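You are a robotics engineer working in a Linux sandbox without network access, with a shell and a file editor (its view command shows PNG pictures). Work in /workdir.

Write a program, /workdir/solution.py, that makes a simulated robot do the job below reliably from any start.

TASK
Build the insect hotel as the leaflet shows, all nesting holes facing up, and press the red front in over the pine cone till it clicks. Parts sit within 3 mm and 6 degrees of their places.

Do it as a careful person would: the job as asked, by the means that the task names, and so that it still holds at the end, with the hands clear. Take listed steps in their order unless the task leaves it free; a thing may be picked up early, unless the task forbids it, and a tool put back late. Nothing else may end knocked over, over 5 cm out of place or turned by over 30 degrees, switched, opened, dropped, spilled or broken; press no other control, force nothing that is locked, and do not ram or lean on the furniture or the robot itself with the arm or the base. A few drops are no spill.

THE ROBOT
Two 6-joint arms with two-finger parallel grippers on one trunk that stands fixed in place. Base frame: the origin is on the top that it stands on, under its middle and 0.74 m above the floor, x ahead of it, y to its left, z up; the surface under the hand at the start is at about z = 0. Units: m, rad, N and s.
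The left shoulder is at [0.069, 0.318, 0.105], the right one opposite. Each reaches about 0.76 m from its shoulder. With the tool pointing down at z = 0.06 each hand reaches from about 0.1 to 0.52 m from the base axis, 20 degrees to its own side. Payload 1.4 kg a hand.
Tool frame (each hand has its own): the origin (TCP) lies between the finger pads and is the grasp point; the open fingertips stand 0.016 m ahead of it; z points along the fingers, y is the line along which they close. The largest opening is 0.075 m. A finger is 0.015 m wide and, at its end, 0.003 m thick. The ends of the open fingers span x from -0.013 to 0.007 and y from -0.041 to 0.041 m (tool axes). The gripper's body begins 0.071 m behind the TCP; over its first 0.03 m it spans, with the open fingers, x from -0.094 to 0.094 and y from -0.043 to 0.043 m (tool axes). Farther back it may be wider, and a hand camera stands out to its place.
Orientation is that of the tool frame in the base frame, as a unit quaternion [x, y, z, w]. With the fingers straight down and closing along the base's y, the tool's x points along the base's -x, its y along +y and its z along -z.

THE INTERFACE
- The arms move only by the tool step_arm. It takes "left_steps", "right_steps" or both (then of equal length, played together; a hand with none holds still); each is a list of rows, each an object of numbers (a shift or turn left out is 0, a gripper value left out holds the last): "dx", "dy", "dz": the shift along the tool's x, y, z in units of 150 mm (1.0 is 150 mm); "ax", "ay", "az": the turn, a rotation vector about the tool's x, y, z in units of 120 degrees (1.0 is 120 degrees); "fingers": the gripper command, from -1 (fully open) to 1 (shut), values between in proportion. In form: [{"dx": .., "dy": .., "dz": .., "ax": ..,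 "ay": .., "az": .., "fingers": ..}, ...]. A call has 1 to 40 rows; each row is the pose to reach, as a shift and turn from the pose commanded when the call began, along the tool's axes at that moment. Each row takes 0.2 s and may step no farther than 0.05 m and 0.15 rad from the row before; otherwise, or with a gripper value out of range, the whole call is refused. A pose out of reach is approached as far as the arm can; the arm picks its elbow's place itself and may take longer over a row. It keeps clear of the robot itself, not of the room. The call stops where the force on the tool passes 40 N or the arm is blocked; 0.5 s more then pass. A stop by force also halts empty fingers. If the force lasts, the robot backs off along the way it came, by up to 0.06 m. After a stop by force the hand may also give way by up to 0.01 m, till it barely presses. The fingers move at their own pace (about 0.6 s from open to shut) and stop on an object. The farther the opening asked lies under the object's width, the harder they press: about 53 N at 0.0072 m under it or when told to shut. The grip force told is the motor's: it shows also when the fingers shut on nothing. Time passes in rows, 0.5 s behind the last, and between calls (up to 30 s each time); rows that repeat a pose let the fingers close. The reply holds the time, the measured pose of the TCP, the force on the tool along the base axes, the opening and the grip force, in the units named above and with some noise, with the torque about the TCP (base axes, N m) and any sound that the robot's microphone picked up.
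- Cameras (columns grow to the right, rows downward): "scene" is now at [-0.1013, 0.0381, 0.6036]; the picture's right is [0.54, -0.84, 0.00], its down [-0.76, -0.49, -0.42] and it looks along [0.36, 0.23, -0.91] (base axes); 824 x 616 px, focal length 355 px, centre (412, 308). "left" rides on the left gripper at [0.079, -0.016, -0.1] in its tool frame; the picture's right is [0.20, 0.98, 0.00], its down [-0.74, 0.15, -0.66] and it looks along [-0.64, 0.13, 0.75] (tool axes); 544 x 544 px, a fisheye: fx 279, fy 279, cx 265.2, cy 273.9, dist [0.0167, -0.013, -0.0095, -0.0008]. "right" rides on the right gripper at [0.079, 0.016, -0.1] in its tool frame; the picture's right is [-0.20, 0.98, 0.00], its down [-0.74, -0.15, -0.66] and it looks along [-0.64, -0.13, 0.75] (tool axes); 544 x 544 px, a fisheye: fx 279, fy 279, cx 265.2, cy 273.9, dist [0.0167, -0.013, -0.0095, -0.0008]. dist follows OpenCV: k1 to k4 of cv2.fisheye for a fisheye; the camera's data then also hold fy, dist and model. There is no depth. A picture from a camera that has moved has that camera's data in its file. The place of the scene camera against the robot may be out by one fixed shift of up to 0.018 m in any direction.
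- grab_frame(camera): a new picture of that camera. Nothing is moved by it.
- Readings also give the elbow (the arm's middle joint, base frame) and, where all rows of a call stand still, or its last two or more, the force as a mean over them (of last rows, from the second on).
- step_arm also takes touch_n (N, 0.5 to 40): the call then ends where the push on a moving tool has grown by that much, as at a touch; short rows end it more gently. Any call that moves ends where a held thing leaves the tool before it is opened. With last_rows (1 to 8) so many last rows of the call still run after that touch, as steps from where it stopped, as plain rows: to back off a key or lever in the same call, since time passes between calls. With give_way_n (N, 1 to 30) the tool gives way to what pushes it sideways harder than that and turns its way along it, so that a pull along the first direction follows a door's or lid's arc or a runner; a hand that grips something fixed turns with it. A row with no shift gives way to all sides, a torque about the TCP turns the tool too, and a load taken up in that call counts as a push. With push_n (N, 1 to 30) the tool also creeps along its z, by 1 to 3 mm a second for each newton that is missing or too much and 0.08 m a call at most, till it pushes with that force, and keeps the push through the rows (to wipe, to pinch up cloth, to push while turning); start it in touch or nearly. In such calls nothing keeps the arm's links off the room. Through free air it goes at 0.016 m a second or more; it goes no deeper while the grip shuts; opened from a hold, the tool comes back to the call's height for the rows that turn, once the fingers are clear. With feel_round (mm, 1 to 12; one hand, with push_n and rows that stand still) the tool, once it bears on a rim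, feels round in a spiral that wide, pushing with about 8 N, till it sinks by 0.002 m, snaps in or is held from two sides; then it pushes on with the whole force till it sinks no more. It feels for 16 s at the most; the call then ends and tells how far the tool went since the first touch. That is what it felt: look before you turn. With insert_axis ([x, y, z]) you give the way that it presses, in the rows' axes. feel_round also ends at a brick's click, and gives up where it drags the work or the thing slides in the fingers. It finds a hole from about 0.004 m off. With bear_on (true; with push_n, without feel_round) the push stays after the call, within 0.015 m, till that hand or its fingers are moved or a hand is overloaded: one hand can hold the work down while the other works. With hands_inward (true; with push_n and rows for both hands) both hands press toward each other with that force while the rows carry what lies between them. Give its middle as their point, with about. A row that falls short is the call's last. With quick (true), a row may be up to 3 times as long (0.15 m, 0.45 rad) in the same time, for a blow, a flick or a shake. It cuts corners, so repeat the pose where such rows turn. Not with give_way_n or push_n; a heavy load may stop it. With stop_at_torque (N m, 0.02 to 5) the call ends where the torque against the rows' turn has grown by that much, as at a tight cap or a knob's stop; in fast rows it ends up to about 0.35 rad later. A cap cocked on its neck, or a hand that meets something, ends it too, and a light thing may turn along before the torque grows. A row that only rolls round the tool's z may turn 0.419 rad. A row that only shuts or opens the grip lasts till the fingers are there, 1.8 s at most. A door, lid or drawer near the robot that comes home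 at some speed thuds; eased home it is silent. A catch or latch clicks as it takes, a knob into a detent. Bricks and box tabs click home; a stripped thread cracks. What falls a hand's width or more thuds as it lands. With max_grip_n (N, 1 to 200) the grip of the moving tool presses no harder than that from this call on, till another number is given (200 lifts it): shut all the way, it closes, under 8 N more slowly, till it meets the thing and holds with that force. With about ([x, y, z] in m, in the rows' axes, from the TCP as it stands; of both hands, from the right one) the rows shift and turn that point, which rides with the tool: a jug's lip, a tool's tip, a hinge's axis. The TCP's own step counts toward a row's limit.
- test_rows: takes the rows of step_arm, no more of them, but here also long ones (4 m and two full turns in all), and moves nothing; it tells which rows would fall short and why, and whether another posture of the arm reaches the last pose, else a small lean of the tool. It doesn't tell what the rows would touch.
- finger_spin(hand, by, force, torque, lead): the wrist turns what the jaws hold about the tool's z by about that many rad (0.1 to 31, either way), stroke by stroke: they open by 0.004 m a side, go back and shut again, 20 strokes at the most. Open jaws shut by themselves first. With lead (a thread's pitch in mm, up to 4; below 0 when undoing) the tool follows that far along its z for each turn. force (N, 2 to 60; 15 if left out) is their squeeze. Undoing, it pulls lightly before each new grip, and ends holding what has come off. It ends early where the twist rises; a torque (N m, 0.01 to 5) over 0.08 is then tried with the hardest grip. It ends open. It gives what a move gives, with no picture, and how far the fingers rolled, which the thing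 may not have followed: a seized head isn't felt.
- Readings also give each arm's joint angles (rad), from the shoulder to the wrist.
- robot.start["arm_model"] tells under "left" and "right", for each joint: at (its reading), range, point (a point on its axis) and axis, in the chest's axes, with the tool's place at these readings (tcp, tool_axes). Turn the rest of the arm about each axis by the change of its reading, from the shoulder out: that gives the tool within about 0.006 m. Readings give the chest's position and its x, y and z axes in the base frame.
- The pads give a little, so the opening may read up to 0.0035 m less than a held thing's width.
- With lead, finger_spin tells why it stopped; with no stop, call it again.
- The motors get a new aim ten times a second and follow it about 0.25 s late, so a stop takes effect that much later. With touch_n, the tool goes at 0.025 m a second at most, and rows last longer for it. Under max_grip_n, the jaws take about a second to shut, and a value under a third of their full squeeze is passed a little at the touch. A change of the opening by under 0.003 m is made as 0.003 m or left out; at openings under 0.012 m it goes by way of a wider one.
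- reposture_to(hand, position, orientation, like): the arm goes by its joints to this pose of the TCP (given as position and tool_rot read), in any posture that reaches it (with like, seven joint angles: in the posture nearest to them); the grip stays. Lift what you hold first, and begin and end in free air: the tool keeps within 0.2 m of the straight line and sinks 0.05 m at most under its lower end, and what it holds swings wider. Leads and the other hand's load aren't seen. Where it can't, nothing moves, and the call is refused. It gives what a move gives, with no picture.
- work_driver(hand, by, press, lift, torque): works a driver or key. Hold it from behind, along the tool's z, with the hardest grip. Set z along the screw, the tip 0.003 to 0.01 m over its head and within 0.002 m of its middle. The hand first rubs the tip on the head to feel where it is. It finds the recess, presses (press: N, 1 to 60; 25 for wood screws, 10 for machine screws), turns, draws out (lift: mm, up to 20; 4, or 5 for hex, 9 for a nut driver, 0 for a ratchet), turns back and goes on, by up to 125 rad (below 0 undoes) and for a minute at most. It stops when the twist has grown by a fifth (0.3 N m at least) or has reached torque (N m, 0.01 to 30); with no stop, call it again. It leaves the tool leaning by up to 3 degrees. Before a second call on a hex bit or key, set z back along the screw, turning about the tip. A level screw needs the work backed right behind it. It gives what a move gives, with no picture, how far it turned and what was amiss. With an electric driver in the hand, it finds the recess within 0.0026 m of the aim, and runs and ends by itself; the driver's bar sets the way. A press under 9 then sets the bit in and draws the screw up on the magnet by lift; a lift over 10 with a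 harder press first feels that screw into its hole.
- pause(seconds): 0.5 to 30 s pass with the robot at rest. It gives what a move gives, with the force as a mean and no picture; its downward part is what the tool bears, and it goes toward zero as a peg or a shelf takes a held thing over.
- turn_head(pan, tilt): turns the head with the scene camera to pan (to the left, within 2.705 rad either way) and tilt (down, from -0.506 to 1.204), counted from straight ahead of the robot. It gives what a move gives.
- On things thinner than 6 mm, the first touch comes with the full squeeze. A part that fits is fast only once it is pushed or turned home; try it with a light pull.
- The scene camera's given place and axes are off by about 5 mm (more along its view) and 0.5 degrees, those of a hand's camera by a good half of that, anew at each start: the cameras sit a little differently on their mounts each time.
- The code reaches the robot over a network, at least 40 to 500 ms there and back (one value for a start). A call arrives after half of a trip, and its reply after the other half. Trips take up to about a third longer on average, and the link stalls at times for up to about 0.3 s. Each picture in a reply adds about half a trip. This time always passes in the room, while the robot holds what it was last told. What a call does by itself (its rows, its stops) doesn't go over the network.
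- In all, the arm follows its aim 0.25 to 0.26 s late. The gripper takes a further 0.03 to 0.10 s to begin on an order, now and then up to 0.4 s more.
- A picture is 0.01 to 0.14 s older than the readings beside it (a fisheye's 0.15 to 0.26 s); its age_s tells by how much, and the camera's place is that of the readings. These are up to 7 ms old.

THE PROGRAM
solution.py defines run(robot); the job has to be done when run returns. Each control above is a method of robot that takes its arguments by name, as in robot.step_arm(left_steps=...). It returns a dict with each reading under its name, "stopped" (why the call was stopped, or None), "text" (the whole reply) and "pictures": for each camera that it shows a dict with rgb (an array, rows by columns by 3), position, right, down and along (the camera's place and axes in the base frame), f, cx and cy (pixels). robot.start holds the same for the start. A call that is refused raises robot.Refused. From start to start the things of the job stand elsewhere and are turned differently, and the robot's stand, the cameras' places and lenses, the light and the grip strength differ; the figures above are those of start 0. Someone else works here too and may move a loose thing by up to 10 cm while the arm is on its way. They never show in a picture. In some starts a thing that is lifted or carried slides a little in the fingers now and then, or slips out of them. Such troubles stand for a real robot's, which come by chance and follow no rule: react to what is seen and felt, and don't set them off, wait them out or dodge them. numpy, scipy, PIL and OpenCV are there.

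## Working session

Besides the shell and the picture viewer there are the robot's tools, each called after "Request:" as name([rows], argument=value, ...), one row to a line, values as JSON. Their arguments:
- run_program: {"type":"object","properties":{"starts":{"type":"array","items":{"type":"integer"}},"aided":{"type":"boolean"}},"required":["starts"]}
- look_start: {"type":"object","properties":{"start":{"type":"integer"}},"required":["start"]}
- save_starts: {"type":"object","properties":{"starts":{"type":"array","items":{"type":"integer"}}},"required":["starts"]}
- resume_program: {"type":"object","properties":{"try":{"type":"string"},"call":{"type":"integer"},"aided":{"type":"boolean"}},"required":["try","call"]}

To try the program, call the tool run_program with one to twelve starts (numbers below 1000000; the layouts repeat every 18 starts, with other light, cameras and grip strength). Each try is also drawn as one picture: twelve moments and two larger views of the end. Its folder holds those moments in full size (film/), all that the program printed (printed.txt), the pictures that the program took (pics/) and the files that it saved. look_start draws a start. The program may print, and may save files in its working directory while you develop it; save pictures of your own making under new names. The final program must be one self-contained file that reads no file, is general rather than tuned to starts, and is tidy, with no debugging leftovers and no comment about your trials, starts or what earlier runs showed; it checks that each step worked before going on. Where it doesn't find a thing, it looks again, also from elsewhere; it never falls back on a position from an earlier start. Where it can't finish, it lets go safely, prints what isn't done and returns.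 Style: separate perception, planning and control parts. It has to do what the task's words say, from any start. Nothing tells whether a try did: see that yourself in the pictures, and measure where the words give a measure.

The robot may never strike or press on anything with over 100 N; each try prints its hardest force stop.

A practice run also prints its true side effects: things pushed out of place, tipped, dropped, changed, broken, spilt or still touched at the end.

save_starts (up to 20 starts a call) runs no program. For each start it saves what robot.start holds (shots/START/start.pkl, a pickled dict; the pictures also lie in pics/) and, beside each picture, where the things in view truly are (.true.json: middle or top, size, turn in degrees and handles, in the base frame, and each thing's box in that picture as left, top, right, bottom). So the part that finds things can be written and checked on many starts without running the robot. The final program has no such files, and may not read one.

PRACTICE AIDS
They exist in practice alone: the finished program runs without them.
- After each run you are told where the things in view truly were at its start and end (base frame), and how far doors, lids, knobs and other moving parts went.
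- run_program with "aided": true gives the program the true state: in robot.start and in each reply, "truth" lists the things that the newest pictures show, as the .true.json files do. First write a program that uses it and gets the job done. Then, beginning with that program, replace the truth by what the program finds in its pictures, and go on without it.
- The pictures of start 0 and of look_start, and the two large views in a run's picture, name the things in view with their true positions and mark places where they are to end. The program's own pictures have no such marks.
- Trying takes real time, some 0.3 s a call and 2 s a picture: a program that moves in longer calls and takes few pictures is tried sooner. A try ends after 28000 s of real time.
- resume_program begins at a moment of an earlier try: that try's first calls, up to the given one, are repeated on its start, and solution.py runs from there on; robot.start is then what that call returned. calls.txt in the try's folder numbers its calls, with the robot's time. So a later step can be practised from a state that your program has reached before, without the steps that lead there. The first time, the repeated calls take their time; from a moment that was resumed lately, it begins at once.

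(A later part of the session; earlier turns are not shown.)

```bash
cd /workdir && cat src/b_kit.py
```

```text
# =============================================================================
# The shapes of the gripper and of the kit, in millimetres
# =============================================================================

SIDES = (1, -1)
FULL_OPENING = 75 * MM
PINCH = shift(-1 * MM, 0, 8 * MM)
FINGERTIPS = MM * np.array([(7.5, 0, 16), (-8, 0, 16)])


def finger_solids(opening, sections):
    """Both fingers from their cross-sections: (z, front x, back x, inner y, outer y)."""
    half = opening / 2 / MM
    return [Solid(MM * np.array([(x, side * (half + y), z) for z, front, back, inner, outer in pair
                                 for x in (front, back) for y in (inner, outer)]))
            for side in SIDES for pair in zip(sections, sections[1:])]


FINGER_LOOKS = [(12.5, 7.5, -8, 0, 1.9), (-13.8, 7.5, -27.9, 0.1, 6.4), (-48.5, 7.5, -54, 1.7, 20.6)]
FINGER_BULK = [(16, 7.5, -8, 0, 2.5), (-12, 7.5, -36, 0, 6.5), (-56, 7.5, -92, 0, 24)]
FINGER_RAIL = Shape([box((-100, 10), (-70, 70), (-90, -54))], spacing=1)
PALM = box((-97, 7), (-43, 43), (-100, -56))
CAMERA_BOX = Solid(MM * np.array([(x, y, z) for x, z in ((77, -100), (93, -84), (108, -98), (92, -115))
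                                  for y in (-38, 38)]))
CAMERA_BRACKET = box((-15, 92), (-20, 20), (-125, -105))
ARM_LINKS = [(joint, Shape([box(*sizes)], spacing=1)) for joint, sizes in (
    (1, ((-60, 35), (-48, 48), (-105, 35))), (2, ((-32, 32), (-45, 45), (-264, 35))),
    (3, ((-275, 35), (-42, 42), (-45, 35))), (4, ((-90, 45), (-35, 35), (-35, 74))))]
CAMERA_MAST = Shape([CAMERA_BOX, CAMERA_BRACKET], spacing=1)


@functools.lru_cache(maxsize=None)
def gripper_shape(opening):
    """What of the gripper stands in the way of its own camera."""
    return Shape(finger_solids(opening, FINGER_BULK) + [box((-100, 10), (-70, 70), (-200, -54))], spacing=1)


MAT_TOP, FLOOR, RIM, APEX, GABLE_BASE = 12, 20, 72, 158.1, 67
ROOF_WALL, DOVETAIL = 14.2, 74.2


def along_roof(side, from_apex, inward):
    """A point of the hotel's left (1) or right (-1) roof wall."""
    return APEX - (from_apex + inward) / 2 ** 0.5, side * (from_apex - inward) / 2 ** 0.5


def hotel_shape():
    """The frame. Its origin lies on the table under the middle of its box, x points to the gable."""
    walls, length, inner_apex = (FLOOR, RIM), (APEX - GABLE_BASE) * 2 ** 0.5, APEX - ROOF_WALL * 2 ** 0.5
    solids = [prism([(-67, -91), (-67, 91), (67, 91), (67, -91), (APEX, 0)], MAT_TOP, FLOOR),
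              prism([(126, inner_apex - 126), (126, 126 - inner_apex), (inner_apex, 0)], 13, 66),
              prism([(APEX, 0), (APEX + 6.4, 6.4), (APEX + 6.4, -6.4), (APEX + 12.8, 0)], MAT_TOP, 91.5)]
    for side in SIDES:
        solids += [box((59 * side, 67 * side), (-91, 91), walls), box((-59, 59), (83 * side, 91 * side), walls),
                   prism([(67, 40 * side), (67, (inner_apex - 67) * side), (inner_apex - 40, 40 * side)], 13, 66)]
        for half in SIDES:
            solids += [box((55 * side, 66 * side), (5 * half, 90 * half), walls),
                       box((5 * half, 66 * half), (79 * side, 90 * side), walls)]
        for outline in ([(7, 7), (ROOF_WALL, ROOF_WALL), (length - ROOF_WALL, ROOF_WALL), (length - 7, 7)],
                        [(0, 0), (7, 7), (DOVETAIL - 13.5, 7), (DOVETAIL - 10, 0)],
                        [(length, 0), (length - 7, 7), (DOVETAIL + 13.5, 7), (DOVETAIL + 10, 0)]):
            solids.append(prism([along_roof(side, *point) for point in outline], *walls))
    return Shape(solids)


def tray_shape():
    """The mat with the hotel's jig, the tube rack and the stands for the boards, in the jig's axes."""
    solids = [box((-84, 195), (-400, 400), (0, MAT_TOP)), box((-78.5, -68.5), (-79, 79), (MAT_TOP, 24))]
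    solids += [box(xs, (149, 371), (MAT_TOP, 19)) for xs in ((-71, -63), (-37, -3), (23, 31))]
    solids += [box((-70, 30), ys, (MAT_TOP, 19)) for ys in ((149, 157), (183, 217), (243, 277), (303, 337), (363, 371))]
    for side in SIDES:
        solids.append(box((-64, 15), (92.5 * side, 102.5 * side), (MAT_TOP, 24)))
        solids += [box(xs, (y + 5.3 * side, y + 15.3 * side), (MAT_TOP, 23))
                   for xs in ((53, 72), (138, 157)) for y in (-165, -225, -290, -355)]
    return Shape(solids, spacing=5 * MM)


HOTEL, TRAY = hotel_shape(), tray_shape()
HOTEL_IN_JIG = Shape(HOTEL.solids + TRAY.solids, spacing=4 * MM)
HOTEL_BULK = Shape([prism(HOTEL.solids[0].corners[::2, :2] / MM, 0, RIM)], spacing=1)
HOTEL_COLOUR, SCALES_COLOUR, ANY_PART = (29, 47, 0.22), (-5, 30, 0.18), (-16, 170, 0.2)
TABLE_TOP = box((-400, 290), (-660, 620), (-1, 1))
BACKDROP = [box((244 + 0.42 * height, 600), (-700, 700), (0, height + 20)) for height in range(0, 330, 20)]

UPRIGHT, ON_ITS_SIDE, ON_ITS_FACE, UPSIDE_DOWN = np.eye(4), turn(1, np.pi / 2), turn(0, np.pi / 2), turn(0, np.pi)


class Kind:
    """A sort of part. In its own axes z is up as it sits in the hotel.

    `colour` is a range of hue (degrees) and the least saturation, `turns` the number of its
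    symmetries about z, `rests` the ways in which it can lie. Each of its `grips` is a closing axis,
    the width across it, the point to pinch, a cost and the number of turns of the hand; the tool may
    come from any side. It is carried with a light `squeeze`, so that it isn't flung if it slips.
    """

    def __init__(self, name, shape, colour, turns, rests, grips, weight=0.3, squeeze=10, scaly=False,
                 marks=None, marked_face=(0, 0, 1), lookalikes=(UPRIGHT, UPSIDE_DOWN)):
        self.name, self.shape, self.colour, self.rests, self.squeeze = name, shape, colour, rests, squeeze
        self.weight, self.round = weight, turns > 2
        self.symmetries = turn(2, np.arange(turns) * 2 * np.pi / turns)
        self.bottom, self.top = shape.corners[:, 2].min(), shape.corners[:, 2].max()
        points = np.random.default_rng(0).uniform(shape.corners.min(axis=0), shape.corners.max(axis=0), (4000, 3))
        points = points[shape.distance(points) < -2.2 * MM]
        self.inside = points[spread_out(points, 0, 30)]
        self.scaly, self.marks = scaly, marks and [MM * np.array(points) for points in marks]
        self.marked_face, self.lookalikes = marked_face, np.array(lookalikes)
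        pitches = np.arange(-180, 180, 10) * DEG
        closing = {0: turn(2, np.pi / 2), 1: np.eye(4), 2: turn(0, np.pi / 2)}
        grasps = [(make_pose(MM * np.array(point)) @ closing[axis] @ turn(2, yaw) @ turn(1, np.pi - pitch) @ inverse(PINCH),
                   width * MM, cost)
                  for axis, width, point, cost, yaws in grips
                  for yaw in np.arange(yaws) * 2 * np.pi / yaws for pitch in pitches]
        points = np.vstack([shape.points, points[:800]])
        grasps = [grasp for grasp in grasps if self._fits_the_hand(points, *grasp[:2])]
        self.grasps, self.widths, self.grasp_costs = (np.array(column) for column in zip(*grasps))

    def period(self, rest):
        """The turn about the vertical after which the part, resting so, has the same outline."""
        return 2 * np.pi / len(self.symmetries) if abs(rest[2, 2]) > 0.5 else np.pi * (1 if len(self.shape.solids) == 1 else 2)

    def mismatch(self, poses, reference):
        """Roughly how far the part's outline in these poses lies from that in the reference pose."""
        distance, angle = gap(poses, reference)
        return distance + self.shape.radius * angle

    def _fits_the_hand(self, points, grasp, width):
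        points = apply(inverse(grasp), points)
        off_axis = (grasp @ PINCH)[0, 3]
        if self.round and off_axis > MM and grasp[0, 2] > -0.6:
            return False
        return (min(solid.distance(points).min() for solid in (PALM, CAMERA_BOX)) > 8 * MM
                and gripper_shape(round(width + 2 * MM, 3)).distance(points).min() > 0)


def block_shape(xs, ys, holes):
    return Shape([box((-xs / 2, xs / 2), (-ys / 2, ys / 2), (-34, 34))], holes)


def divider_kind(name, length, notch):
    """A divider with its notch in the upper (1) or the lower (-1) half."""
    solids = [box((-length / 2, length / 2), (-4.7, 4.7), (-26 * notch, 0))]
    solids += [box((5 * side, length / 2 * side), (-4.7, 4.7), (0, 26 * notch)) for side in SIDES]
    grips = [(1, 9.4, (x, 0, 10), abs(x) / 60, 1) for x in ((-20, 20, -42, 42) if notch > 0 else (0, -55, 55))]
    grips += [(2, 52, (x, 7, 0), 1, 2) for x in (-20, 20)]
    return Kind(name, Shape(solids), (24, 48, 0.17), 2, [UPRIGHT, ON_ITS_FACE, ON_ITS_SIDE], grips, squeeze=14)


def front_shape():
    slots = [(-20, -40, 40), (-9, 13, 34.8), (-9, -34.8, -13), (16.8, -10.8, 10.8)]
    return Shape([prism([(-29, -70), (-29, 70), (41, 0)], -2, 2), prism([(-21, -51), (-21, 51), (30, 0)], -4.7, 0),
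                  turned_body([(8, 2), (8, 18)], sides=16)] + [box((x - 1.8, x + 1.8), ys, (0, 2.05)) for x, *ys in slots])


def board_shape():
    return Shape([box((-72.5, 72.5), (-4.3, 4.3), (-39.5, 39.5)),
                  prism([(-9.75, -4.3), (9.75, -4.3), (-13.25, -11.3), (13.25, -11.3)], -31.5, 20)])


BLOCK_HOLES = [(x * side, -5.5 * side, 34, radius) for side in SIDES
               for x, radius in ((-17, 2.6), (-4, 3.6), (8, 2.1), (18, 1.7))]
BRICK_HOLES = [(11.6 * (i - 1.5), 11.6 * (j - 2.5), 34, 2.75) for i in range(4) for j in range(6)]

TUBE = Kind("bamboo tube", Shape([turned_body([(11.8, -34), (11.8, 34)])], [(0, 0, 34, 6.8)]),
            (39, 64, 0.27), 24, [UPRIGHT, ON_ITS_SIDE],
            [(1, 24, (0, 0, 28), 0, 1)] + [(1, 24, (x, 0, 23 * end), x * x / 60, 2) for x in (4, 7) for end in SIDES]
            + [(2, 68, (2, 0, 0), 2, 2)], squeeze=8,
            marks=[[(radius * np.cos(a), radius * np.sin(a), 34) for a in np.arange(12) * 30 * DEG] for radius in (2, 9)])
BLOCK = Kind("drilled block", block_shape(49, 24, BLOCK_HOLES), (21, 36, 0.27), 2, [UPRIGHT, ON_ITS_SIDE, ON_ITS_FACE],
             [(0, 49, (0, 0, 28), 0, 1), (1, 24, (0, 0, 28), 0, 1)] + [(0, 49, (0, 4, z), 0.3, 2) for z in (22, -22)]
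             + [(1, 24, (12 * side, 0, z), 0.4, 1) for side in SIDES for z in (22, -18)] + [(2, 68, (0, 4, 0), 1, 2)],
             marks=[[hole[:3] for hole in BLOCK_HOLES if hole[3] > 2.5], [(x, 0, 34) for x in (-21, -11, 11, 21)]])
BRICK = Kind("nesting brick", block_shape(49, 73, BRICK_HOLES), (10, 23, 0.3), 2, [UPRIGHT, ON_ITS_SIDE, ON_ITS_FACE],
             [(0, 49, (0, 0, 27), 0, 1), (0, 49, (0, 0, 14), 0.3, 1), (2, 68, (0, 0, 0), 1, 2)]
             + [(0, 49, (0, 16 * side, 16), 0.4, 1) for side in SIDES],
             marks=[[hole[:3] for hole in BRICK_HOLES], [(11.6 * i, 11.6 * j, 34) for i in range(-1, 2) for j in range(-2, 3)]],
             lookalikes=turn(0, np.arange(4) * np.pi / 2), weight=3.2, squeeze=30)
BUNDLE = Kind("reed bundle", Shape([turned_body([(23.5, -34), (23.5, 34)])]), (35, 58, 0.25), 24,
              [UPRIGHT, ON_ITS_SIDE], [(1, 47.5, (0, 0, 27), 0, 1), (1, 47.5, (0, 0, -15), 0.3, 1)])
CONE = Kind("pine cone",
            Shape([turned_body([(10, -20.5), (18, -14), (20.5, -4), (19, 6), (14, 15), (7, 20.5)], sides=16)]),
            (10, 38, 0.18), 24, [UPRIGHT], [(1, 41, (0, 0, 0), 0, 1)], scaly=True)
SHORT_DIVIDER, LONG_DIVIDER = divider_kind("short divider", 117, 1), divider_kind("long divider", 165, -1)
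FRONT = Kind("red front", front_shape(), (-16, 9, 0.4), 1, [UPRIGHT], [(1, 16, (0, 0, 15), 0, 12)])
BOARD = Kind("roof board", board_shape(), (80, 170, 0.2), 1, [UPRIGHT, turn(0, -np.pi / 2), turn(0, np.pi / 2)],
             [(1, 8.6, (x, 0, z), abs(x) / 80, 2) for x, z in ((0, 34), (-35, 28), (35, 28))]
             + [(0, 26.5, (0, -16, -3), 1, 2), (2, 51.5, (0, -14, -5.75), 1, 2)], squeeze=14,
             marks=[[(x * side, y, z) for side in SIDES for z in (-10, 0, 10)] for x, y in ((45, -4.3), (5, -11.3))],
             marked_face=(0, -1, 0), lookalikes=(UPRIGHT, turn(2, np.pi)))
KINDS = [FRONT, BOARD, BRICK, LONG_DIVIDER, SHORT_DIVIDER, BUNDLE, TUBE, BLOCK, CONE]


class Seat:
    """A part's place in the hotel and the way into it.

    The fits are tighter than the arm is exact, so each way in leads a corner of the part (`lead`,
    in the part's axes) into the opening and then slides it along walls or neighbours, against which
    the soft arm gives way. A step of `way` is that corner's shift in x and y, its height over the
    rim, and the part's lean toward x and y and its turn, in degrees. The part ends `depth` under
    the rim; where the fingers find no room it may be let go up to `drop` higher. It may be off by
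    `slack` as long as it lacks the neighbours that will push it into place.
    """

    def __init__(self, kind, x, y, way, lead=None, yaw=0, depth=RIM - FLOOR, drop=0, slack=4.5):
        self.kind, self.depth, self.drop, self.slack = kind, depth * MM, drop * MM, slack * MM
        self.lead = make_pose(MM * np.array(lead)) if lead else shift(z=kind.bottom)
        self.pose = level_pose(x * MM, y * MM, (RIM - depth) * MM - self.lead[2, 3], yaw * DEG)
        self.way = np.array([self.step(*step) for step in way])
        self.above = shift(z=20 * MM) @ self.way[0]
        self.home = self.step(way[-1][0] / 2, way[-1][1] / 2, -depth)

    def step(self, x, y, height, lean_x=0, lean_y=0, yaw=0):
        change = [x * MM, y * MM, height * MM + self.depth, -lean_y * DEG, lean_x * DEG, yaw * DEG]
        return self.pose @ nudged(self.lead, change) @ inverse(self.lead)


def divider_seat(kind, length, yaw):
    """One end, turned so that an edge leads, slides along the wall into its groove. Then the other end seeks its own."""
    way = [(9, -4, 4, -7, 0, 10), (9, -4, -5, -7, 0, 10), (-2, -4, -5, -7, 0, 10), (-2, 7, -5, -7, 0, 10),
           (-7, 2, -5, -7, 0, 6), (-7, -3, -5, -6), (-6, 0, -5, 1), (-6, 0, -5, 1, 0, 3.5), (-6, 0, -5, 1, 0, -3.5),
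           (-5, 0, -7, 1), (-3, 3 if yaw else -3, -16)]
    return Seat(kind, 0, 0, way, (-length / 2, 0, -26), yaw)


def corner_tube_seat(far, left):
    way = [(-2.5 * far, -12 * left, 5), (-2.5 * far, -12 * left, -12), (2 * far, -12 * left, -12),
           (3 * far, 4 * left, -14)]
    return Seat(TUBE, -29.85 + 12.55 * far, 41.85 + 24.75 * left, way, drop=20)


def block_seat(place):
    """Each block but the first comes in along the one before it."""
    aside = -5 if place else 5
    way = [(4, 5, 4, -11), (4, aside, 4, -11), (4, aside, -5, -11), (-7, aside, -5, -11), (-5, aside, -15), (-2, -4, -15)]
    return Seat(BLOCK, -29.85, -66.6 + 24.5 * place, way, (-24.5, 0, -34), drop=20)


def board_seat(side):
    """The board finds the roof wall and the ridge post, then its key slides over into the groove."""
    eave = -side
    way = [(4 * eave, 6, 3.5), (-5 * eave, -5, 3.5), (-4 * eave, -4, -3, 8 * eave), (9 * eave, -5, -3, 8 * eave),
           (6 * eave, -5, -8), (0, -3, -16)]
    return Seat(BOARD, *along_roof(side, DOVETAIL, -4.5), way, (13 * eave, -11, -31.5), -90 + 45 * side)


SEATS = [
    divider_seat(SHORT_DIVIDER, 117, 0),
    divider_seat(LONG_DIVIDER, 165, 90),
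    *[corner_tube_seat(far, left) for left in SIDES for far in SIDES],
    Seat(TUBE, -42.4, 41.85, [(12.5, 0, 5), (12.5, 0, -12), (-4, 0, -14)], drop=20),
    Seat(TUBE, -17.3, 41.85, [(13, 0, 5), (-5, 0, 5), (-4, 0, -14)], drop=20),
    *[block_seat(place) for place in range(3)],
    Seat(BRICK, 29.85, 41.85,
         [(4, -4, 4, -12, 9), (4, -4, -6, -12, 9), (-8, 4, -6, -12, 9), (-5, 8, -6, -12, 9), (-7, 7, -8, -3, 2), (-4, 4, -16)],
         (-24.5, 36.5, -34), drop=20),
    Seat(BUNDLE, 29.85, -29.4, [(4, -5, 4, -11), (4, -5, -5, -11), (-6, -5, -5, -11), (-5, -5, -15), (0, 5, -15)],
         (-23.5, 0, -34), drop=20),
    Seat(TUBE, 17.3, -66.6, [(3, -6, 5), (3, 3, 5), (3, 3, -12), (-4, -4, -14)], drop=20),
    Seat(TUBE, 42.4, -66.6, [(6, -6, 5), (-5, 5, 5), (-5, 5, -12), (0, -4, -14)], drop=20),
    Seat(CONE, 96, 0, [(0, 0, 5), (0, 0, -14)], drop=28, slack=3.5),
    Seat(FRONT, 96.3, 0, [(-5, 0, 4, 10), (-5, 0, -4, 10), (6, 4, -4, 10), (7, -4, -4, 10), (7, 0, -4, 8),
                          (7, 0, -4, 2, 0, 1.5), (7, 0, -4, -1, 0, -1.5), (4, 0, -5)], (41, 0, -2), depth=3.3),
    board_seat(1),
    board_seat(-1),
]
```

```bash
cd /workdir && cat src/c3_scene.py src/d2_planner.py src/e_control.py
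```

```text
class Thing:
    """One part. `seat` is set once it sits in the hotel, `ends_known` once it is clear which end has the holes."""

    def __init__(self, kind, pose):
        self.kind, self.pose = kind, pose
        self.seat, self.troubles = None, 0
        self.ends_known = kind.marks is None

    def turn_right_way_round(self, views, others, lead=1.0):
        """Settles where the holes or the key are, if the views tell. Returns the verdict on each lookalike pose."""
        poses = self.pose @ self.kind.lookalikes
        verdicts = np.array([shows_marks(self.kind, pose, views, others) for pose in poses])
        best = right_way_round(verdicts, lead)
        if best is not None:
            views = best_views(views, self.kind.shape, poses[best], others)
            self.pose = Fit(self.kind.shape, poses[best], views, spread(2 * MM, 0.02), 6, others).pose
            self.ends_known = True
        return verdicts

    @property
    def position(self):
        return self.pose[:3, 3]

    @property
    def corners(self):
        return apply(self.pose, self.kind.shape.corners)


class Scene:
    """All that is known about what stands where."""

    ROBOT = [box((-130, 30), (-32, 32), (0, 750)), turned_body([(60, 0), (60, 60)])]
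    ROBOT += [turned_body([(46, 0), (46, 140)], (60, y)) for y in (-300, 300)]
    ROBOT += [box((22, 98), (y - 102, y + 102), (0, 12)) for y in (-300, 300)]

    def __init__(self, hotel):
        self.jig = self.hotel = hotel
        self.robot = np.eye(4)
        self.things = []

    def move_hotel(self, pose):
        for thing in self.things:
            if thing.seat:
                thing.pose = pose @ inverse(self.hotel) @ thing.pose
        self.hotel = pose

    def shapes(self, without=None):
        return [(HOTEL, self.hotel)] + [(thing.kind.shape, thing.pose) for thing in self.things if thing is not without]

    def bodies(self, without=None):
        """The corners of each convex body that an arm must keep off."""
        groups = [(self.ROBOT, self.robot), (TRAY.solids + BACKDROP, self.jig)]
        groups += [(shape.solids, pose) for shape, pose in self.shapes(without)]
        return [apply(pose, solid.corners) for solids, pose in groups for solid in solids]

    def occupied(self, points, depth):
        """Which points lie this deep in something."""
        shapes = [(HOTEL_BULK, self.hotel), (TRAY, self.jig), *self.shapes()[1:]]
        return np.any([shape.distance(apply(inverse(pose), points)) < -depth for shape, pose in shapes], axis=0)

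    def off_the_mat(self, points):
        """How far the points lie beside the mat; negative over it."""
        local, corners = apply(inverse(self.jig), points)[..., :2], TRAY.solids[0].corners[:, :2]
        return np.maximum(corners.min(axis=0) - local, local - corners.max(axis=0)).max(axis=-1)

    def ground(self, points):
        """The height of table, mat, rack or stands under these points."""
        local, heights = apply(inverse(self.jig), points)[..., :2], np.zeros(points.shape[:-1])
        for solid in TRAY.solids:
            low, high = solid.corners.min(axis=0), solid.corners.max(axis=0)
            heights[np.all((local > low[:2]) & (local < high[:2]), axis=-1)] = high[2]
        return heights

    def is_at_the_hotel(self, point):
        return HOTEL_BULK.distance(np.append(apply(inverse(self.hotel), point)[:2], 0.03)) < 10 * MM

    def sits_well(self, thing, pose):
        """Whether a part in this pose would be in its seat."""
        error = inverse(self.hotel @ thing.seat.pose) @ pose
        return np.linalg.norm(error[:2, 3]) < thing.seat.slack and error[2, 3] < 4 * MM and error[2, 2] > np.cos(8 * DEG)

    def loose(self, kind=None):
        return [thing for thing in self.things if not thing.seat and kind in (None, thing.kind)]

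    def missing(self, kind):
        return sum(seat.kind is kind for seat in SEATS) - sum(thing.kind is kind for thing in self.things)


def grid(xs, ys, step):
    """Points at z = 0 that fill a rectangle."""
    return np.stack(np.meshgrid(np.arange(*xs, step), np.arange(*ys, step), [0.0]), axis=-1).reshape(-1, 3)


def table_colours(view, points):
    """The colours with which these points of the table show."""
    pixels = view.project(points[view.shows(points)]).astype(int)
    return view.rgb[pixels[:, 1], pixels[:, 0]].astype(float)


def white_of(colours):
    """The bare table's colour, from samples of which some lie in shadow or on other things."""
    colours = colours[colours.min(axis=1) >= np.percentile(colours.min(axis=1), 40)] + 1
    return np.median(colours / colours[:, 1:2], axis=0) * np.median(colours[:, 1])


def find_hotel(view):
    """The hotel's pose on the table as the scene camera shows it, or None."""
    view.white = white_of(table_colours(view, grid((0.05, 0.16), (-0.2, 0.2), 0.01)))
    places = grid((0.15, 0.55), (-0.5, 0.5), 0.01)
    inside = grid((-0.06, 0.1), (-0.08, 0.09), 0.02) + [0, 0, 0.045]
    wooden = has_colour(view.tints(places[:, None] + inside), HOTEL_COLOUR).mean(axis=1)
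    for _ in range(4):
        place = places[(wooden >= wooden.max() - 0.03) & (np.linalg.norm(places - places[wooden.argmax()], axis=1) < 0.08)]
        fit = search(HOTEL, make_pose(place.mean(axis=0)), [view], spread((0.02, 0.02, 0.01), (0.01, 0.01, 0.12)), tries=10)
        if fit.support > 0.5:
            return level_pose(*fit.pose[:2, 3], 0, yaw_of(fit.pose))
        wooden[np.linalg.norm(places - place.mean(axis=0), axis=1) < 0.1] = 0
    return None


def find_mount(views, opening, mount):
    """A hand camera's pose in the tool's axes, from where the fingers show in its views."""
    views = [copy.copy(view) for view in views]
    for view in views:
        view.pose, view.blockers = mount, [(FINGER_RAIL, np.eye(4), 0.0)]
    fingers = Shape(finger_solids(opening, FINGER_LOOKS), spacing=2 * MM)
    return inverse(search(fingers, np.eye(4), views, spread(3 * MM, 0.005), tries=4).pose) @ mount


def arm_blockers(arm, camera):
    """The parts of an arm, as things that stand in a camera's way."""
    frames, gripper = arm.model.frames(arm.angles), gripper_shape(round(arm.opening, 3))
    blockers = [(shape, frames[joint], 5 * MM) for joint, shape in ARM_LINKS]
    if camera == arm.hand:
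        return blockers + [(gripper, frames[-1], 1.5 * MM)]
    return blockers + [(gripper, frames[-1], 3 * MM), (CAMERA_MAST, frames[-1], 5 * MM)]


def way_up(tools):
    """The direction nearest to straight up in which open fingers come off what lies between them."""
    closing = tools[..., :3, 1]
    return unit([0, 0, 1] - closing * closing[..., 2:])


def hovering(tools, corners):
    """The tool poses, drawn back along their way up till the fingertips are clear of a part with these corners."""
    up = way_up(tools)[..., None, :]
    height = np.sum(corners * up, axis=-1).max(axis=-1) - np.sum(apply(tools, FINGERTIPS) * up, axis=-1).min(axis=-1)
    drawn = tools.copy()
    drawn[..., :3, 3] += up[..., 0, :] * (height[..., None] + 12 * MM)
    return drawn


class Leg:
    """One carry: the arm takes the thing with `grasp` (the tool in the thing's axes), opened to `opening`.

    It brings it to the pose `station` on the table, or else into its seat; either turned by `symmetry`.
    """

    def __init__(self, thing, arm, grasp, width, opening, station, symmetry):
        self.thing, self.arm, self.grasp, self.width, self.opening = thing, arm, grasp, width, opening
        self.station, self.symmetry = station, symmetry


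class Planner:
    """Chooses part, arm and grasp, by way of stations on the table where no one grasp does it all.

    Its cost tables have the axes arm, pose, symmetry and grasp.
    """

    CLEARANCES, RELEASE, ELBOW_ROOM, REGRASP = (18 * MM, 8 * MM), 6 * MM, 0.16, 2.5

    def __init__(self, scene, arms, obstacles, kind):
        self.scene, self.arms, self.obstacles, self.kind = scene, arms, obstacles, kind

    def _costs(self, arm, poses, tools, openings, obstacles, seat=None):
        """What it costs the arm to hold the part in each pose with that tool pose, and to open the fingers there."""
        way = [tools, hovering(tools, apply(poses, self.kind.shape.corners))]
        if seat:
            way += [self.scene.hotel @ step @ inverse(poses[0]) @ tools for step in (seat.above, seat.way[-1])]
        postures = np.array([arm.model.angles(step, 2) for step in way])
        margin, ease = arm.kinematics.margin(postures).min(axis=0), leeway(arm, postures).min(axis=0)
        frames = arm.model.frames(np.nan_to_num(postures[0]))
        drop = np.maximum(-headroom(frames, openings, obstacles), 0)
        crowding = np.clip((-headroom(frames, openings, obstacles, True) - drop) / (10 * MM), 0, 1)
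        costs = np.maximum(1 - ease / 0.25, 0) ** 2 + np.maximum(0.04 - ease, 0) / 0.025
        costs += drop / (15 * MM if seat else 0.6 * MM) + 0.5 * crowding
        costs += 1 + tools[:, 2, 2] + 3 * np.abs(tools[:, 2, 1])
        if seat and self.kind is FRONT:
            costs += np.linalg.norm(frames[:, 3:5, :2, 3] - tools[:, None, :2, 3], axis=2).sum(axis=1) / 0.1
        for setback in arm.setbacks:
            distance = np.linalg.norm(tools[:, :2, 3] - setback[:2, 3], axis=1)
            costs += 2 * np.exp(-(distance / 0.025) ** 2 - (gap(tools, setback)[1] / 0.35) ** 2)
        return np.where((margin > 0.04) & (ease > -0.12) & (drop <= (seat.drop if seat else 3 * MM)), costs, np.inf)

    def _table(self, poses, clearance, without=None, seat=None):
        """The costs of all grasps of the part in these poses, with the fingers opened by so much."""
        kind = self.kind
        tools = poses[:, None, None] @ (kind.symmetries[:, None] @ kind.grasps)
        costs = np.full((len(self.arms), *tools.shape[:3]), np.inf)
        for arm, table in zip(self.arms, costs):
            chosen = np.argwhere((tools[..., 2, 2] < -0.3) & (np.abs(tools[..., 2, 1]) < 0.55))
            chosen = chosen[arm.kinematics.margin(arm.kinematics.angles(tools[tuple(chosen.T)])) > -0.03]
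            obstacles = self.obstacles(arm, without)
            for first in range(0, len(chosen), 1000):
                index = pose, _, grasp = tuple(chosen[first:first + 1000].T)
                openings = np.minimum(kind.widths[grasp] + clearance, FULL_OPENING)
                table[index] = self._costs(arm, poses[pose], tools[index], openings, obstacles, seat)
        return costs

    def _stations(self, without=None):
        """Poses in which the part can be put down on free and even ground."""
        kind, obstacles = self.kind, Obstacles(self.scene.bodies(without))
        places = apply(self.scene.jig, grid((-0.2, 0.2), (-0.545, 0.5), 0.015))
        places[:, 2] = self.scene.ground(places)
        reach = np.min([np.linalg.norm(places[:, :2] - arm.kinematics.base[:2], axis=1) for arm in self.arms], axis=0)
        places = places[(reach > 0.17) & (reach < 0.42) & (places[:, 2] < (MAT_TOP + 1) * MM)]
        stations = []
        for rest in kind.rests:
            turns = len(kind.symmetries) if rest is UPRIGHT else 1
            for yaw in np.arange(0, 360 / turns, 30) * DEG:
                pose = shift(z=-apply(rest, kind.shape.corners)[:, 2].min()) @ turn(2, yaw) @ rest
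                footprint = places[:, None] + apply(pose, kind.inside) * 1.15
                free = places[(obstacles.height(footprint, 3).max(axis=1) < places[:, 2] + 2 * MM)
                              & (np.abs(self.scene.off_the_mat(footprint)).min(axis=1) > 10 * MM)
                              & (np.ptp(self.scene.ground(footprint), axis=1) == 0)]
                if len(free):
                    middle = np.linalg.norm(free - [0.2, 0, 0], axis=1).argmin()
                    stations += [make_pose(place) @ pose for place in free[spread_out(free, middle, 40 if turns > 2 else 14)]]
        return np.reshape(stations, (-1, 4, 4))

    def _best_leg(self, things, targets, stations):
        """The cheapest leg and its cost, given the cost table of the places to go to: the seat, then the stations."""
        best, least = None, np.inf
        onward = targets.min(axis=(1, 2))[:, None, None] + self.kind.grasp_costs
        for thing, (narrow, clearance) in itertools.product(things, enumerate(self.CLEARANCES)):
            costs = self._table(thing.pose[None], clearance, thing) + onward + 0.7 * narrow + thing.troubles
            if costs.min() < least:
                least = costs.min()
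                arm, _, symmetry, grasp = np.unravel_index(costs.argmin(), costs.shape)
                target, turned = np.unravel_index(targets[arm, ..., grasp].argmin(), targets.shape[1:3])
                symmetry, width = self.kind.symmetries[symmetry], self.kind.widths[grasp]
                best = Leg(thing, self.arms[arm], symmetry @ self.kind.grasps[grasp], width, min(width + clearance, FULL_OPENING),
                           stations[target - 1] if target else None, self.kind.symmetries[turned] @ inverse(symmetry))
        return best, least

    def toward(self, seat, things):
        """The first leg of the best way to get one of these things into the seat, or None."""
        targets = into_seat = self._table((self.scene.hotel @ seat.pose)[None], self.RELEASE, seat=seat)
        leg, cost = self._best_leg(things, into_seat, None)
        if cost > self.REGRASP + 1:
            stations = self._stations()
            at_stations = self._table(stations, self.CLEARANCES[0])
            for _ in range(4):
                onward = at_stations + targets.min(axis=(1, 2))[:, None, None] + self.kind.grasp_costs
                targets = np.hstack([into_seat, at_stations + onward.min(axis=(0, 2, 3))[:, None, None] + self.REGRASP])
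            leg, cost = self._best_leg(things, targets, stations)
        log("plan", self.kind.name, cost, into_seat.min(axis=(1, 2, 3)))  # dev
        return leg

    def aside(self, thing, place):
        """A leg that only takes this part well away from a place, or None."""
        stations = self._stations()
        stations = stations[np.linalg.norm(stations[:, :3, 3] - place, axis=1) > self.ELBOW_ROOM]
        costs = self._table(np.array([thing.pose, *stations]), self.CLEARANCES[0])
        costs[:, 0] = np.inf
        costs[:, 1:] += self.REGRASP * (1 - stations[:, 2, 2, None, None])
        return self._best_leg([thing], costs, stations)[0]

    def refuge(self, arm):
        """A station at which the arm can put down what it holds, or None."""
        poses = (self._stations(arm.held)[:, None] @ self.kind.symmetries).reshape(-1, 4, 4)
        poses = poses[(poses @ inverse(arm.grip))[:, 2, 2] < -0.3]
        opening = min(arm.opening + self.CLEARANCES[0], FULL_OPENING)
        costs = self._costs(arm, poses, poses @ inverse(arm.grip), opening, self.obstacles(arm, arm.held))
        return poses[costs.argmin()] if np.isfinite(costs).any() else None


# =============================================================================
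# Control
# =============================================================================

class Arm:
    """One arm: its readings, its moves and what it holds (`held`, at the pose `grip` in the tool's axes).

    `setbacks` are tool poses at which something went wrong for it.
    """

    STIFFNESS = np.array([80.0, 80.0, 80.0, 10.0, 10.0, 10.0])
    FRICTION = np.array([3.0, 4.5, 4.0, 4.0, 4.5, 4.0]) / 1000

    def __init__(self, robot, hand):
        self.robot, self.hand, self.reply = robot, hand, robot.start
        self.kinematics = Kinematics(hand, robot.start)
        self.model = Calibration(self.kinematics, inverse(self.reading) @ View(self.picture()).pose)
        self.rest = np.array([1.3 if hand == "left" else -1.3, -0.1, 0, -0.15, 0, 0])
        self.aim, self.aim_is_known = self.angles, False
        self.trim, self.drag = np.zeros(6), np.zeros(6)
        self.held = self.grip = None
        self.span, self.sounds, self.setbacks = 0.0, "", []

    @property
    def reading(self):
        return make_pose(self.reply[self.hand + "_position"],
                         Rotation.from_quat(self.reply[self.hand + "_tool_rot"]).as_matrix())

    @property
    def angles(self):
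        return self.kinematics.angles(self.reading)

    @property
    def tool(self):
        return self.model.tool(self.angles)

    @property
    def opening(self):
        return self.reply[self.hand + "_width"]

    def has_heard_a_click(self):
        return "snap" in self.sounds or "click" in self.sounds

    def has_lost_its_load(self):
        if self.reply["stopped"]:
            self.reply = self.robot.pause(seconds=1.0)
        return self.opening < self.span - 4.5 * MM

    def picture(self):
        return self.robot.grab_frame(camera=self.hand)["pictures"][self.hand]

    def _play(self, postures, opening=None, **options):
        """Commands one posture a row. Tells whether the robot went through all of them."""
        postures = np.clip(postures, self.kinematics.limits[0] + 0.01, self.kinematics.limits[1] - 0.01)
        for first in range(0, len(postures), 40):
            part = postures[first:first + 40]
            changes = difference(inverse(self.kinematics.tool(self.aim)) @ self.kinematics.tool(part), np.eye(4))
            rows = [dict(zip(("dx", "dy", "dz", "ax", "ay", "az"), row))
                    for row in (changes / np.repeat([0.15, 120 * DEG], 3)).tolist()]
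            if opening is not None:
                rows[0]["fingers"] = float(np.clip(1 - 2 * opening / FULL_OPENING, -1, 1))
            self.reply = self.robot.step_arm(**{self.hand + "_steps": rows}, **options)
            self.aim = part[-1]
            self.sounds += str(self.reply.get("heard") or "")
            trace_call(self, len(rows))  # dev
            if self.reply["stopped"] or any("out of reach" in key for key in self.reply):
                self.aim, self.aim_is_known, self.drag = self.angles, False, np.zeros(6)
                return False
        return True

    def confirm_aim(self):
        """After a stop the commanded pose is only roughly known: sets it anew. For free air only."""
        if not self.aim_is_known:
            pose = self.kinematics.tool(self.aim)
            with contextlib.suppress(self.robot.Refused):
                self.reply = self.robot.reposture_to(
                    hand=self.hand, position=pose[:3, 3].tolist(), like=self.reply[self.hand + "_joint angles"],
                    orientation=Rotation.from_matrix(pose[:3, :3]).as_quat().tolist())
                self.aim_is_known = True

    def exertion(self, angles, point, force):
        """How far beyond these angles the soft joints must be commanded to exert the force at the point."""
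        return self.kinematics.torques(angles, point, force) / self.STIFFNESS

    def _sag(self, angles):
        if not self.held:
            return np.zeros(6)
        return self.exertion(angles, (self.kinematics.tool(angles) @ self.grip)[:3, 3], [0, 0, self.held.kind.weight])

    def swing(self, postures, opening=None):
        """Goes from posture to posture, easing in and out at each; briskly if the hand is empty."""
        self.trim, self.drag = np.zeros(6), np.zeros(6)
        rows = [self.aim]
        for posture in postures:
            start, end = rows[-1], posture + self._sag(posture)
            tools = self.kinematics.tool(np.linspace(start, end, 21))
            distance, angle = gap(tools[1:], tools[:-1])
            count = 2 + int(20 * np.pi / 2 * max(distance.max() / (0.024 if self.held else 0.045), angle.max() / 0.14))
            rows += [start + (end - start) * (1 - np.cos(np.pi * (row + 1) / count)) / 2 for row in range(count)]
        return self._play(np.array(rows[1:] + rows[-1:]), opening)

    def glide(self, tools, pace=3 * MM, opening=None):
        """Takes the tool slowly along straight lines through these true poses, by `pace` a row.

        Each joint is commanded ahead by as much as its friction holds it back.
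        """
        postures = [self.aim - self.trim - self._sag(self.aim) - self.FRICTION * self.drag]
        for tool in tools:
            if self.kinematics.margin(self.model.angles(tool)) < -0.02:
                raise Mishap("a pose is out of reach")
            start = self.model.tool(postures[-1])
            distance, angle = gap(tool, start)
            count = 1 + int(max(distance, 0.08 * angle) / pace)
            postures += list(self.model.angles(nudged(start, np.outer(np.arange(1, count + 1) / count, difference(tool, start)))))
        rows = []
        for before, posture in zip(postures, postures[1:]):
            self.drag = np.clip(self.drag + (posture - before) / 0.003, -1, 1)
            rows.append(posture + self.trim + self._sag(posture) + self.FRICTION * self.drag)
        return self._play(np.array(rows + rows[-1:]), opening)

    def settle(self, tool, point, tolerance=2 * MM):
        """Corrects the command until a point (in the tool's axes) is within tolerance of where this pose puts it."""
        wanted = self.model.angles(tool)
        for _ in range(3):
            if np.linalg.norm(apply(self.tool, point) - apply(tool, point)) < tolerance:
                return
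            correction = np.clip(0.6 * (wanted - self.angles), -0.02, 0.02)
            self.trim = self.trim + correction
            self._play(np.array([self.aim + correction] * 2))

    def open(self, opening):
        self._play(np.array([self.aim] * 3), opening)

    def shut(self, squeeze=200):
        self._play(np.array([self.aim] * 4), 0.0, max_grip_n=squeeze)
        self.span = self.opening

    def bear_down(self, angles, point, forces):
        """From these angles pushes the point (in the tool's axes) with each force in turn, without leaning the tool."""
        point = apply(self.kinematics.tool(angles), point)
        rows = [self.aim]
        for force in forces:
            end = angles + self.exertion(angles, point, force)
            rows += list(np.linspace(rows[-1], end, 2 + int(np.abs(end - rows[-1]).max() / 0.025))[1:])
        return self._play(np.array(rows[1:] + rows[-1:]))
```

```bash
cd /workdir && cat dev/hooks.py dev/build.sh dev/front2.py dev/mis.sh dev/seg.sh dev/lib.py; cat dev/plan.py dev/detall.sh
```

```text
import pickle,time,os,traceback,sys
_T0=time.time(); _S=dict(calls=0,views=[],truth={},last=None,n=0)
def _fmt(a):
    if isinstance(a,np.ndarray) and a.shape==(4,4):
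        z=a[:3,2]; return '<%.1f %.1f %.1f yaw%.1f lean%.1f,%.1f%s>'%(*(a[:3,3]*1e3),np.degrees(yaw_of(a)),*np.degrees(np.arcsin(np.clip(z[:2],-1,1))),'' if z[2]>.3 else ' LYING' if z[2]>-.3 else ' DOWN')
    if isinstance(a,np.ndarray): return '['+' '.join(('%.1f' if abs(a).max(initial=0)>3.2 else '%.2f')%x for x in a.ravel())+']'
    return '%.3g'%a if isinstance(a,(float,np.floating)) else str(a)
def log(*a):
    with open('log.txt','a') as f: print('%4d %4.0f'%(_S['calls'],time.time()-_T0),*map(_fmt,a),file=f)
def trace_call(arm,n):
    r=arm.reply; x=[f'{k}: {v}' for k,v in r.items() if v and not k.startswith(('left_','right_','left joints','right joints','chest','head','time','text','truth','pictures','stops so far','stopped in'))]
    if x: log('  !',arm.hand,n,*x)
def keep_view(view,cam):
    view.n=_S['n']; _S['n']+=1; view.cam=cam; view.truth=_S['last'].get('truth'); view.call=_S['calls']; _S['views'].append(view); flush_views(18 if view.n<19 else 1)
def flush_views(keep=0):
    os.makedirs('views',exist_ok=True)
    while len(_S['views'])>keep:
        v=_S['views'].pop(0); d=dict(v.__dict__); d['blockers']=[([s.corners for s in b[0].solids],b[1],b[2]) for b in v.blockers]; d['rgb']=cv2.imencode('.png',v.rgb)[1]; pickle.dump(d,open('views/%03d.pkl'%v.n,'wb'))
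class _Rec:
    def __init__(s,r): s.r=r; s.start=r.start; s.Refused=r.Refused
    def __getattr__(s,n):
        def f(**k):
            _S['calls']+=1; r=getattr(s.r,n)(**k); _S['last']=r; return r
        return f
_run=run
def run(robot):
    try: _run(_Rec(robot))
    except BaseException: log(traceback.format_exc()); raise
    finally:
        import resource; flush_views(); log('end cpu',time.process_time(),'MB',resource.getrusage(0).ru_maxrss//1024)
_START=int(os.getcwd().split('start')[-1]) if 'start' in os.getcwd() else 0
_OFF={0:(.35,.25),1:(.4,.2),7:(.4,.2),13:(.4,.2),4:(.4,.1),8:(.4,.1),11:(.4,.1),12:(.4,.1),16:(.4,-.05),10:(.4,-.1),6:(.4,-.2)}.get(_START%18,(.4,0))
PICK={}
def chosen_seats(shop):
    _S['shop']=shop; return [SEATS[i] for i in PICK.get(_START,range(len(SEATS)))]
def true_state(thing):
    T=_S['last'].get('truth') or []; sc=_S['shop'].scene; k=thing.kind
    H=shift(_OFF[0]-.105,_OFF[1]+.02); mid=(k.shape.corners.min(0)+k.shape.corners.max(0))/2
    p=apply(H@inverse(sc.jig)@thing.pose,mid); c=[t for t in T if t['name']==k.name or k is FRONT and t['name']=='gable front']
    if not c: return ''
    b=min(c,key=lambda t:np.linalg.norm(t['centre']-p)); h=[t for t in T if t['name']=='insect hotel case']
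    return 'TRUE-believed %s tilt %s %s'%(_fmt((b['centre']-p)*1e3),b['tilt'],h and (_fmt((h[0]['centre']-H[:3,3])*1e3),h[0].get('turn',h[0].get('yaw'))))
def STEPWISE(seat): return False
#!/bin/bash
# build.sh [final]
cd /workdir
if [ "$1" = final ]; then cat src/*.py | grep -v '# dev$' > solution.py; else cat src/*.py dev/hooks.py $1 > solution.py; fi
python -c "compile(open('solution.py').read(),'solution.py','exec')"
exec(open('/workdir/dev/lib.py').read())
def shape(p):
    th,kh,r0,r1,kx,s0,s1,s2,w,l0,a1,b1,l2=p
    slots=[(s0,-l0,l0),(s1,a1,b1),(s1,-b1,-a1),(s2,-l2,l2)]
    return Shape([prism([(-29,-70),(-29,70),(41,0)],3-th,3),turned_body([(r0,3),(r1,3+kh)],(kx,0),sides=16)]+[box((x-29-w,x-29+w),ys,(0,3.05)) for x,*ys in slots])
V=[]
for f in sorted(glob.glob('/workdir/runs/01[59]_start*/log.txt')):
    d=os.path.dirname(f); H=run_hotel(d); on=0; c=None
    for l in open(f):
        if ' LEG ' in l: on='red front' in l and 'to None' in l; k=0
        if 'closely red' in l and not c:
            w=l.split('<')[1].replace('yaw','').split(); c=1; V.append([load_view(d+'/views/%03d.pkl'%int(l.split()[-1])),level_pose(*np.array(list(map(float,w[:3])))*MM,float(w[3])*DEG)])
        if on and ' in hand ' in l:
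            k+=1
            if k==2 and c==1: c=2; v=load_view(d+'/views/%03d.pkl'%int(l.split()[-1])); V.append([v,search(FRONT.shape,H@SEATS[16].above,[v],spread(4*MM,.03),(),2,1000).pose])
def score(p,keep=False):
    S=shape(p); tot=0; out=[]
    for e in V:
        F=Fit(S,e[1],[e[0]],spread(8*MM,.1),3); m=EdgeMatches(e[0],S,F.pose,3); tot+=m.residuals(F.pose,1.2)[1].mean(); out.append(np.linalg.norm(F.pose[:3,3]-e[0].eye)*1e3)
    return (tot/len(V),np.array(out)) if keep else tot/len(V)
V=[e for e in V if Fit(FRONT.shape,e[1],[e[0]],spread(8*MM,.1),3).support>.5]
View.channels=functools.lru_cache(64)(View.channels.__wrapped__)
p=np.array([6,18,5,8,0,9.3,20.2,45.9,1.9,39.5,13,34.5,10.6]); best,d0=score(p,1); print(len(V),best)
for step in (1,.5,.25):
    for i in range(len(p)):
        for sg in (1,-1):
            while 1:
                q=p.copy(); q[i]+=sg*step*(1 if i<5 else .5); s=score(q)
                if s<=best+2e-4: break
                p,best=q,s
    print(p,best,flush=True)
print(score(p,1)[1]-d0)
#!/bin/bash
# mis.sh RUN : mishaps of all starts of a run
for d in /workdir/runs/$(printf %03d $1)_start*; do echo "== ${d##*start} $(tail -1 $d/log.txt)"; grep "MISHAP\|GIVEN\|  ! \|Error\|forget\|NOT DONE" $d/log.txt | sed 's/^ *\([0-9]*\) *[0-9]* */\1 /' | cut -c1-${W:-100} | uniq -f1 -c | sed 's/^ *1 //; s/^ *\([0-9]*\) \([0-9]\)/\1x \2/' | head -${N:-14}; done
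#!/bin/bash
# seg.sh RUN START FROM TO
awk -v a=$3 -v b=$4 '$1>=a && $1<=b' /workdir/runs/$(printf %03d $1)_start$2/log.txt | grep -v "examined\|  marks\|bearings\|  thing\| mount \| plan \|${X:-zzzz}" | sed 's/^ *\([0-9]*\) *[0-9]* */\1 /; s/\(\.[0-9]\)[0-9]\( \|\]\)/\1\2/g; s/TRUE-believed/T/; s/ \[\]//' | cut -c1-${W:-140}
import glob,pickle,sys,time,json,os
os.environ.setdefault('OMP_NUM_THREADS','1'); os.environ.setdefault('OPENBLAS_NUM_THREADS','1')
for _f in sorted(glob.glob('/workdir/src/*.py')): exec(compile(open(_f).read(),_f,'exec'))
np.set_printoptions(precision=2,suppress=True,linewidth=200)
OFF={0:(.35,.25),1:(.4,.2),7:(.4,.2),13:(.4,.2),4:(.4,.1),8:(.4,.1),11:(.4,.1),12:(.4,.1),16:(.4,-.05),10:(.4,-.1),6:(.4,-.2)}
def true_hotel(s): o=OFF.get(s%18,(.4,0)); return shift(o[0]-.105,o[1]+.02)
BYNAME={k.name:k for k in KINDS}
def draw(v,items,sc=1,gam=1):
    im=cv2.resize((255*(v.rgb/255.)**gam).astype(np.uint8),None,fx=sc,fy=sc,interpolation=cv2.INTER_CUBIC)
    for n,it in enumerate(items):
        for u in v.outline(*it)[2]: cv2.circle(im,tuple((((u+.5)*sc-.5)*16).round().astype(int)),8,[(0,255,255),(255,0,255),(0,255,0),(0,0,255)][n%4],-1,cv2.LINE_AA,4)
    return np.ascontiguousarray(im[...,::-1])
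def sheet(ims,cols,out='/workdir/view/a.png'):
    h,w=max(i.shape[0] for i in ims),max(i.shape[1] for i in ims); ims=[np.pad(i,((0,h-i.shape[0]),(0,w-i.shape[1]),(0,0))) for i in ims]
    while len(ims)%cols: ims.append(ims[0]*0)
    cv2.imwrite(out,np.vstack([np.hstack(ims[i:i+cols]) for i in range(0,len(ims),cols)]))
_SH={}
def load_view(f):
    d=pickle.load(open(f,'rb')); v=View.__new__(View); v.__dict__=d; v.rgb=cv2.imdecode(d['rgb'],-1); bl=[]
    for cs,p,g in d['blockers']:
        k=np.vstack(cs).tobytes()
        if k not in _SH: _SH[k]=Shape([Solid(c) for c in cs],spacing=1)
        bl.append((_SH[k],p,g))
    v.blockers=bl; return v
def rundir(s,n=None): return sorted(glob.glob('/workdir/runs/%s_start%d'%('%03d'%n if n else '*',s)))[-1]
def survey_dir(s): return rundir(s,9 if s in(0,5) else 10 if s in(2,3,4,6,7,8,9) else 11)
def run_hotel(d):
    w=[l for l in open(d+'/log.txt') if ' hotel <' in l][0].split('<')[1].split(); return level_pose(float(w[0])*MM,float(w[1])*MM,0,float(w[3][3:])*DEG)
def load_run(d): return run_hotel(d),[load_view(f) for f in sorted(glob.glob(d+'/views/*.pkl'))]
exec(open('/workdir/dev/hooks.py').read().split('def log')[0])
VERB=[os.environ.get('V')]
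def log(*a):
    if VERB[0]: print(*map(_fmt,a))
def all_truth(s,V,H):
    out=[]
    for v in V[::-1]:
        for t in v.truth or []:
            if t['name'] in [*BYNAME,'gable front'] and not any(o['name']==t['name'] and np.linalg.norm(np.subtract(o['centre'],t['centre']))<.01 for o in out): out.append(dict(t))
    for t in out: t['p']=apply(H@inverse(true_hotel(s)),t['centre']); t['kind']=BYNAME.get(t['name'],FRONT)
    return out
def repose(H,V):
    for v in V[17:]:
        f=Fit(TRAY,H,[v],carried(spread(2*MM,.006),v.pose,H),12,[(HOTEL,H)]); log('    marks tray',f.support,f.count)
        if f.support>.4: v.pose=H@inverse(f.pose)@v.pose
class FakeRobot:
    def __init__(s,n): s.start=pickle.load(open('/workdir/shots/%d/start.pkl'%n,'rb'))
    def grab_frame(s,camera): return s.start
def fake_shop(s):
    shop=Workshop(FakeRobot(s)); shop.scene=sc=Scene(true_hotel(s)); M=true_hotel(s)@inverse(run_hotel(survey_dir(s)))
    for n,p in pickle.load(open('/workdir/dev/scene%d.pkl'%s,'rb')):
        p=M@p; k=BYNAME[n]
        if k is BOARD and p[0,0]<0: p=p@turn(2,np.pi)
        if abs(p[2,2])<.5 and sc.off_the_mat(apply(p,[0,0,.03]))<sc.off_the_mat(p[:3,3]): p=p@UPSIDE_DOWN
        sc.things.append(Thing(k,p))
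    while sc.missing(TUBE): sc.things.append(Thing(TUBE,make_pose({0:(.3,.649,.046),7:(.245,.57,.046)}[s])))
    return shop
exec(open('/workdir/dev/lib.py').read())
def pitch(l): return int(round(np.degrees(np.arccos(-(l.thing.pose@l.grasp)[2,2]))))
def why(shop,th):
    k=th.kind; P=Planner(shop.scene,shop.arms,shop.obstacles,k)
    print('   ',k.name,_fmt(th.pose),np.isfinite(P._table(th.pose[None],.008,th)).sum())
    tools=(th.pose@k.symmetries[:,None]@k.grasps).reshape(-1,4,4); W=np.tile(k.widths,len(k.symmetries))
    ok=(tools[:,2,2]<-.3)&(abs(tools[:,2,1])<.55); tools=tools[ok]; W=W[ok]
    for arm in shop.arms:
        q=arm.model.angles(tools); m=arm.kinematics.margin(q); q2=arm.model.angles(hovering(tools,apply(th.pose,k.shape.corners))); m2=arm.kinematics.margin(q2)
        ob=shop.obstacles(arm,th); F=arm.model.frames(np.nan_to_num(q)); h=headroom(F,np.minimum(W+.008,.075),ob); hb=ob.headroom(apply(tools,BODY_PROBES),2)
        sco=np.minimum(np.minimum(m,m2)-.04,h*10)
        for i in np.argsort(-sco)[:1]:
            if sco[i]>-.4: print('      ',arm.hand,'q',q[i],'m %.2f %.2f h %.1f body %.1f'%(m[i],m2[i],h[i]*1e3,hb[i]*1e3),_fmt(tools[i]))
for s in map(int,sys.argv[1:]):
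    shop=fake_shop(s); sc=shop.scene; t=time.process_time(); out=[]
    for seat in SEATS:
        o=seat.kind.name.split()[-1][:3]+':'
        for n in range(6):
            B=Builder(shop,None); leg=B.planner(seat.kind).toward(seat,sc.loose(seat.kind)) or B.make_room(sc.loose(seat.kind))
            if leg is None: o+='NONE'; th=sc.loose(seat.kind)[0]; why(shop,th); break
            th=leg.thing; o+=('' if th.kind is seat.kind else 'ASIDE-'+th.kind.name[-4:])+leg.arm.hand[0].upper()+str(pitch(leg))+('w' if leg.width>.06 else '')
            if leg.station is None: o+='/%d'%round(np.degrees(np.arccos(-leg.grasp[2,2]))) if th.pose[2,2]<.9 else ''; break
            th.pose=leg.station@leg.symmetry; o+='>' if th.pose[2,2]>.5 else '_'
        th.pose=sc.hotel@seat.pose; th.seat=seat; out.append(o)
    print(s,'%ds'%(time.process_time()-t),' '.join(out),flush=True)
cd /workdir
(V=1 python dev/det.py 0 1 2 3 4 5 6 7 8 > /tmp/a.txt & V=1 python dev/det.py 9 10 11 12 13 14 15 16 17 > /tmp/b.txt; wait); cat /tmp/a.txt /tmp/b.txt | grep -v 'examined\|marks\|median'
```

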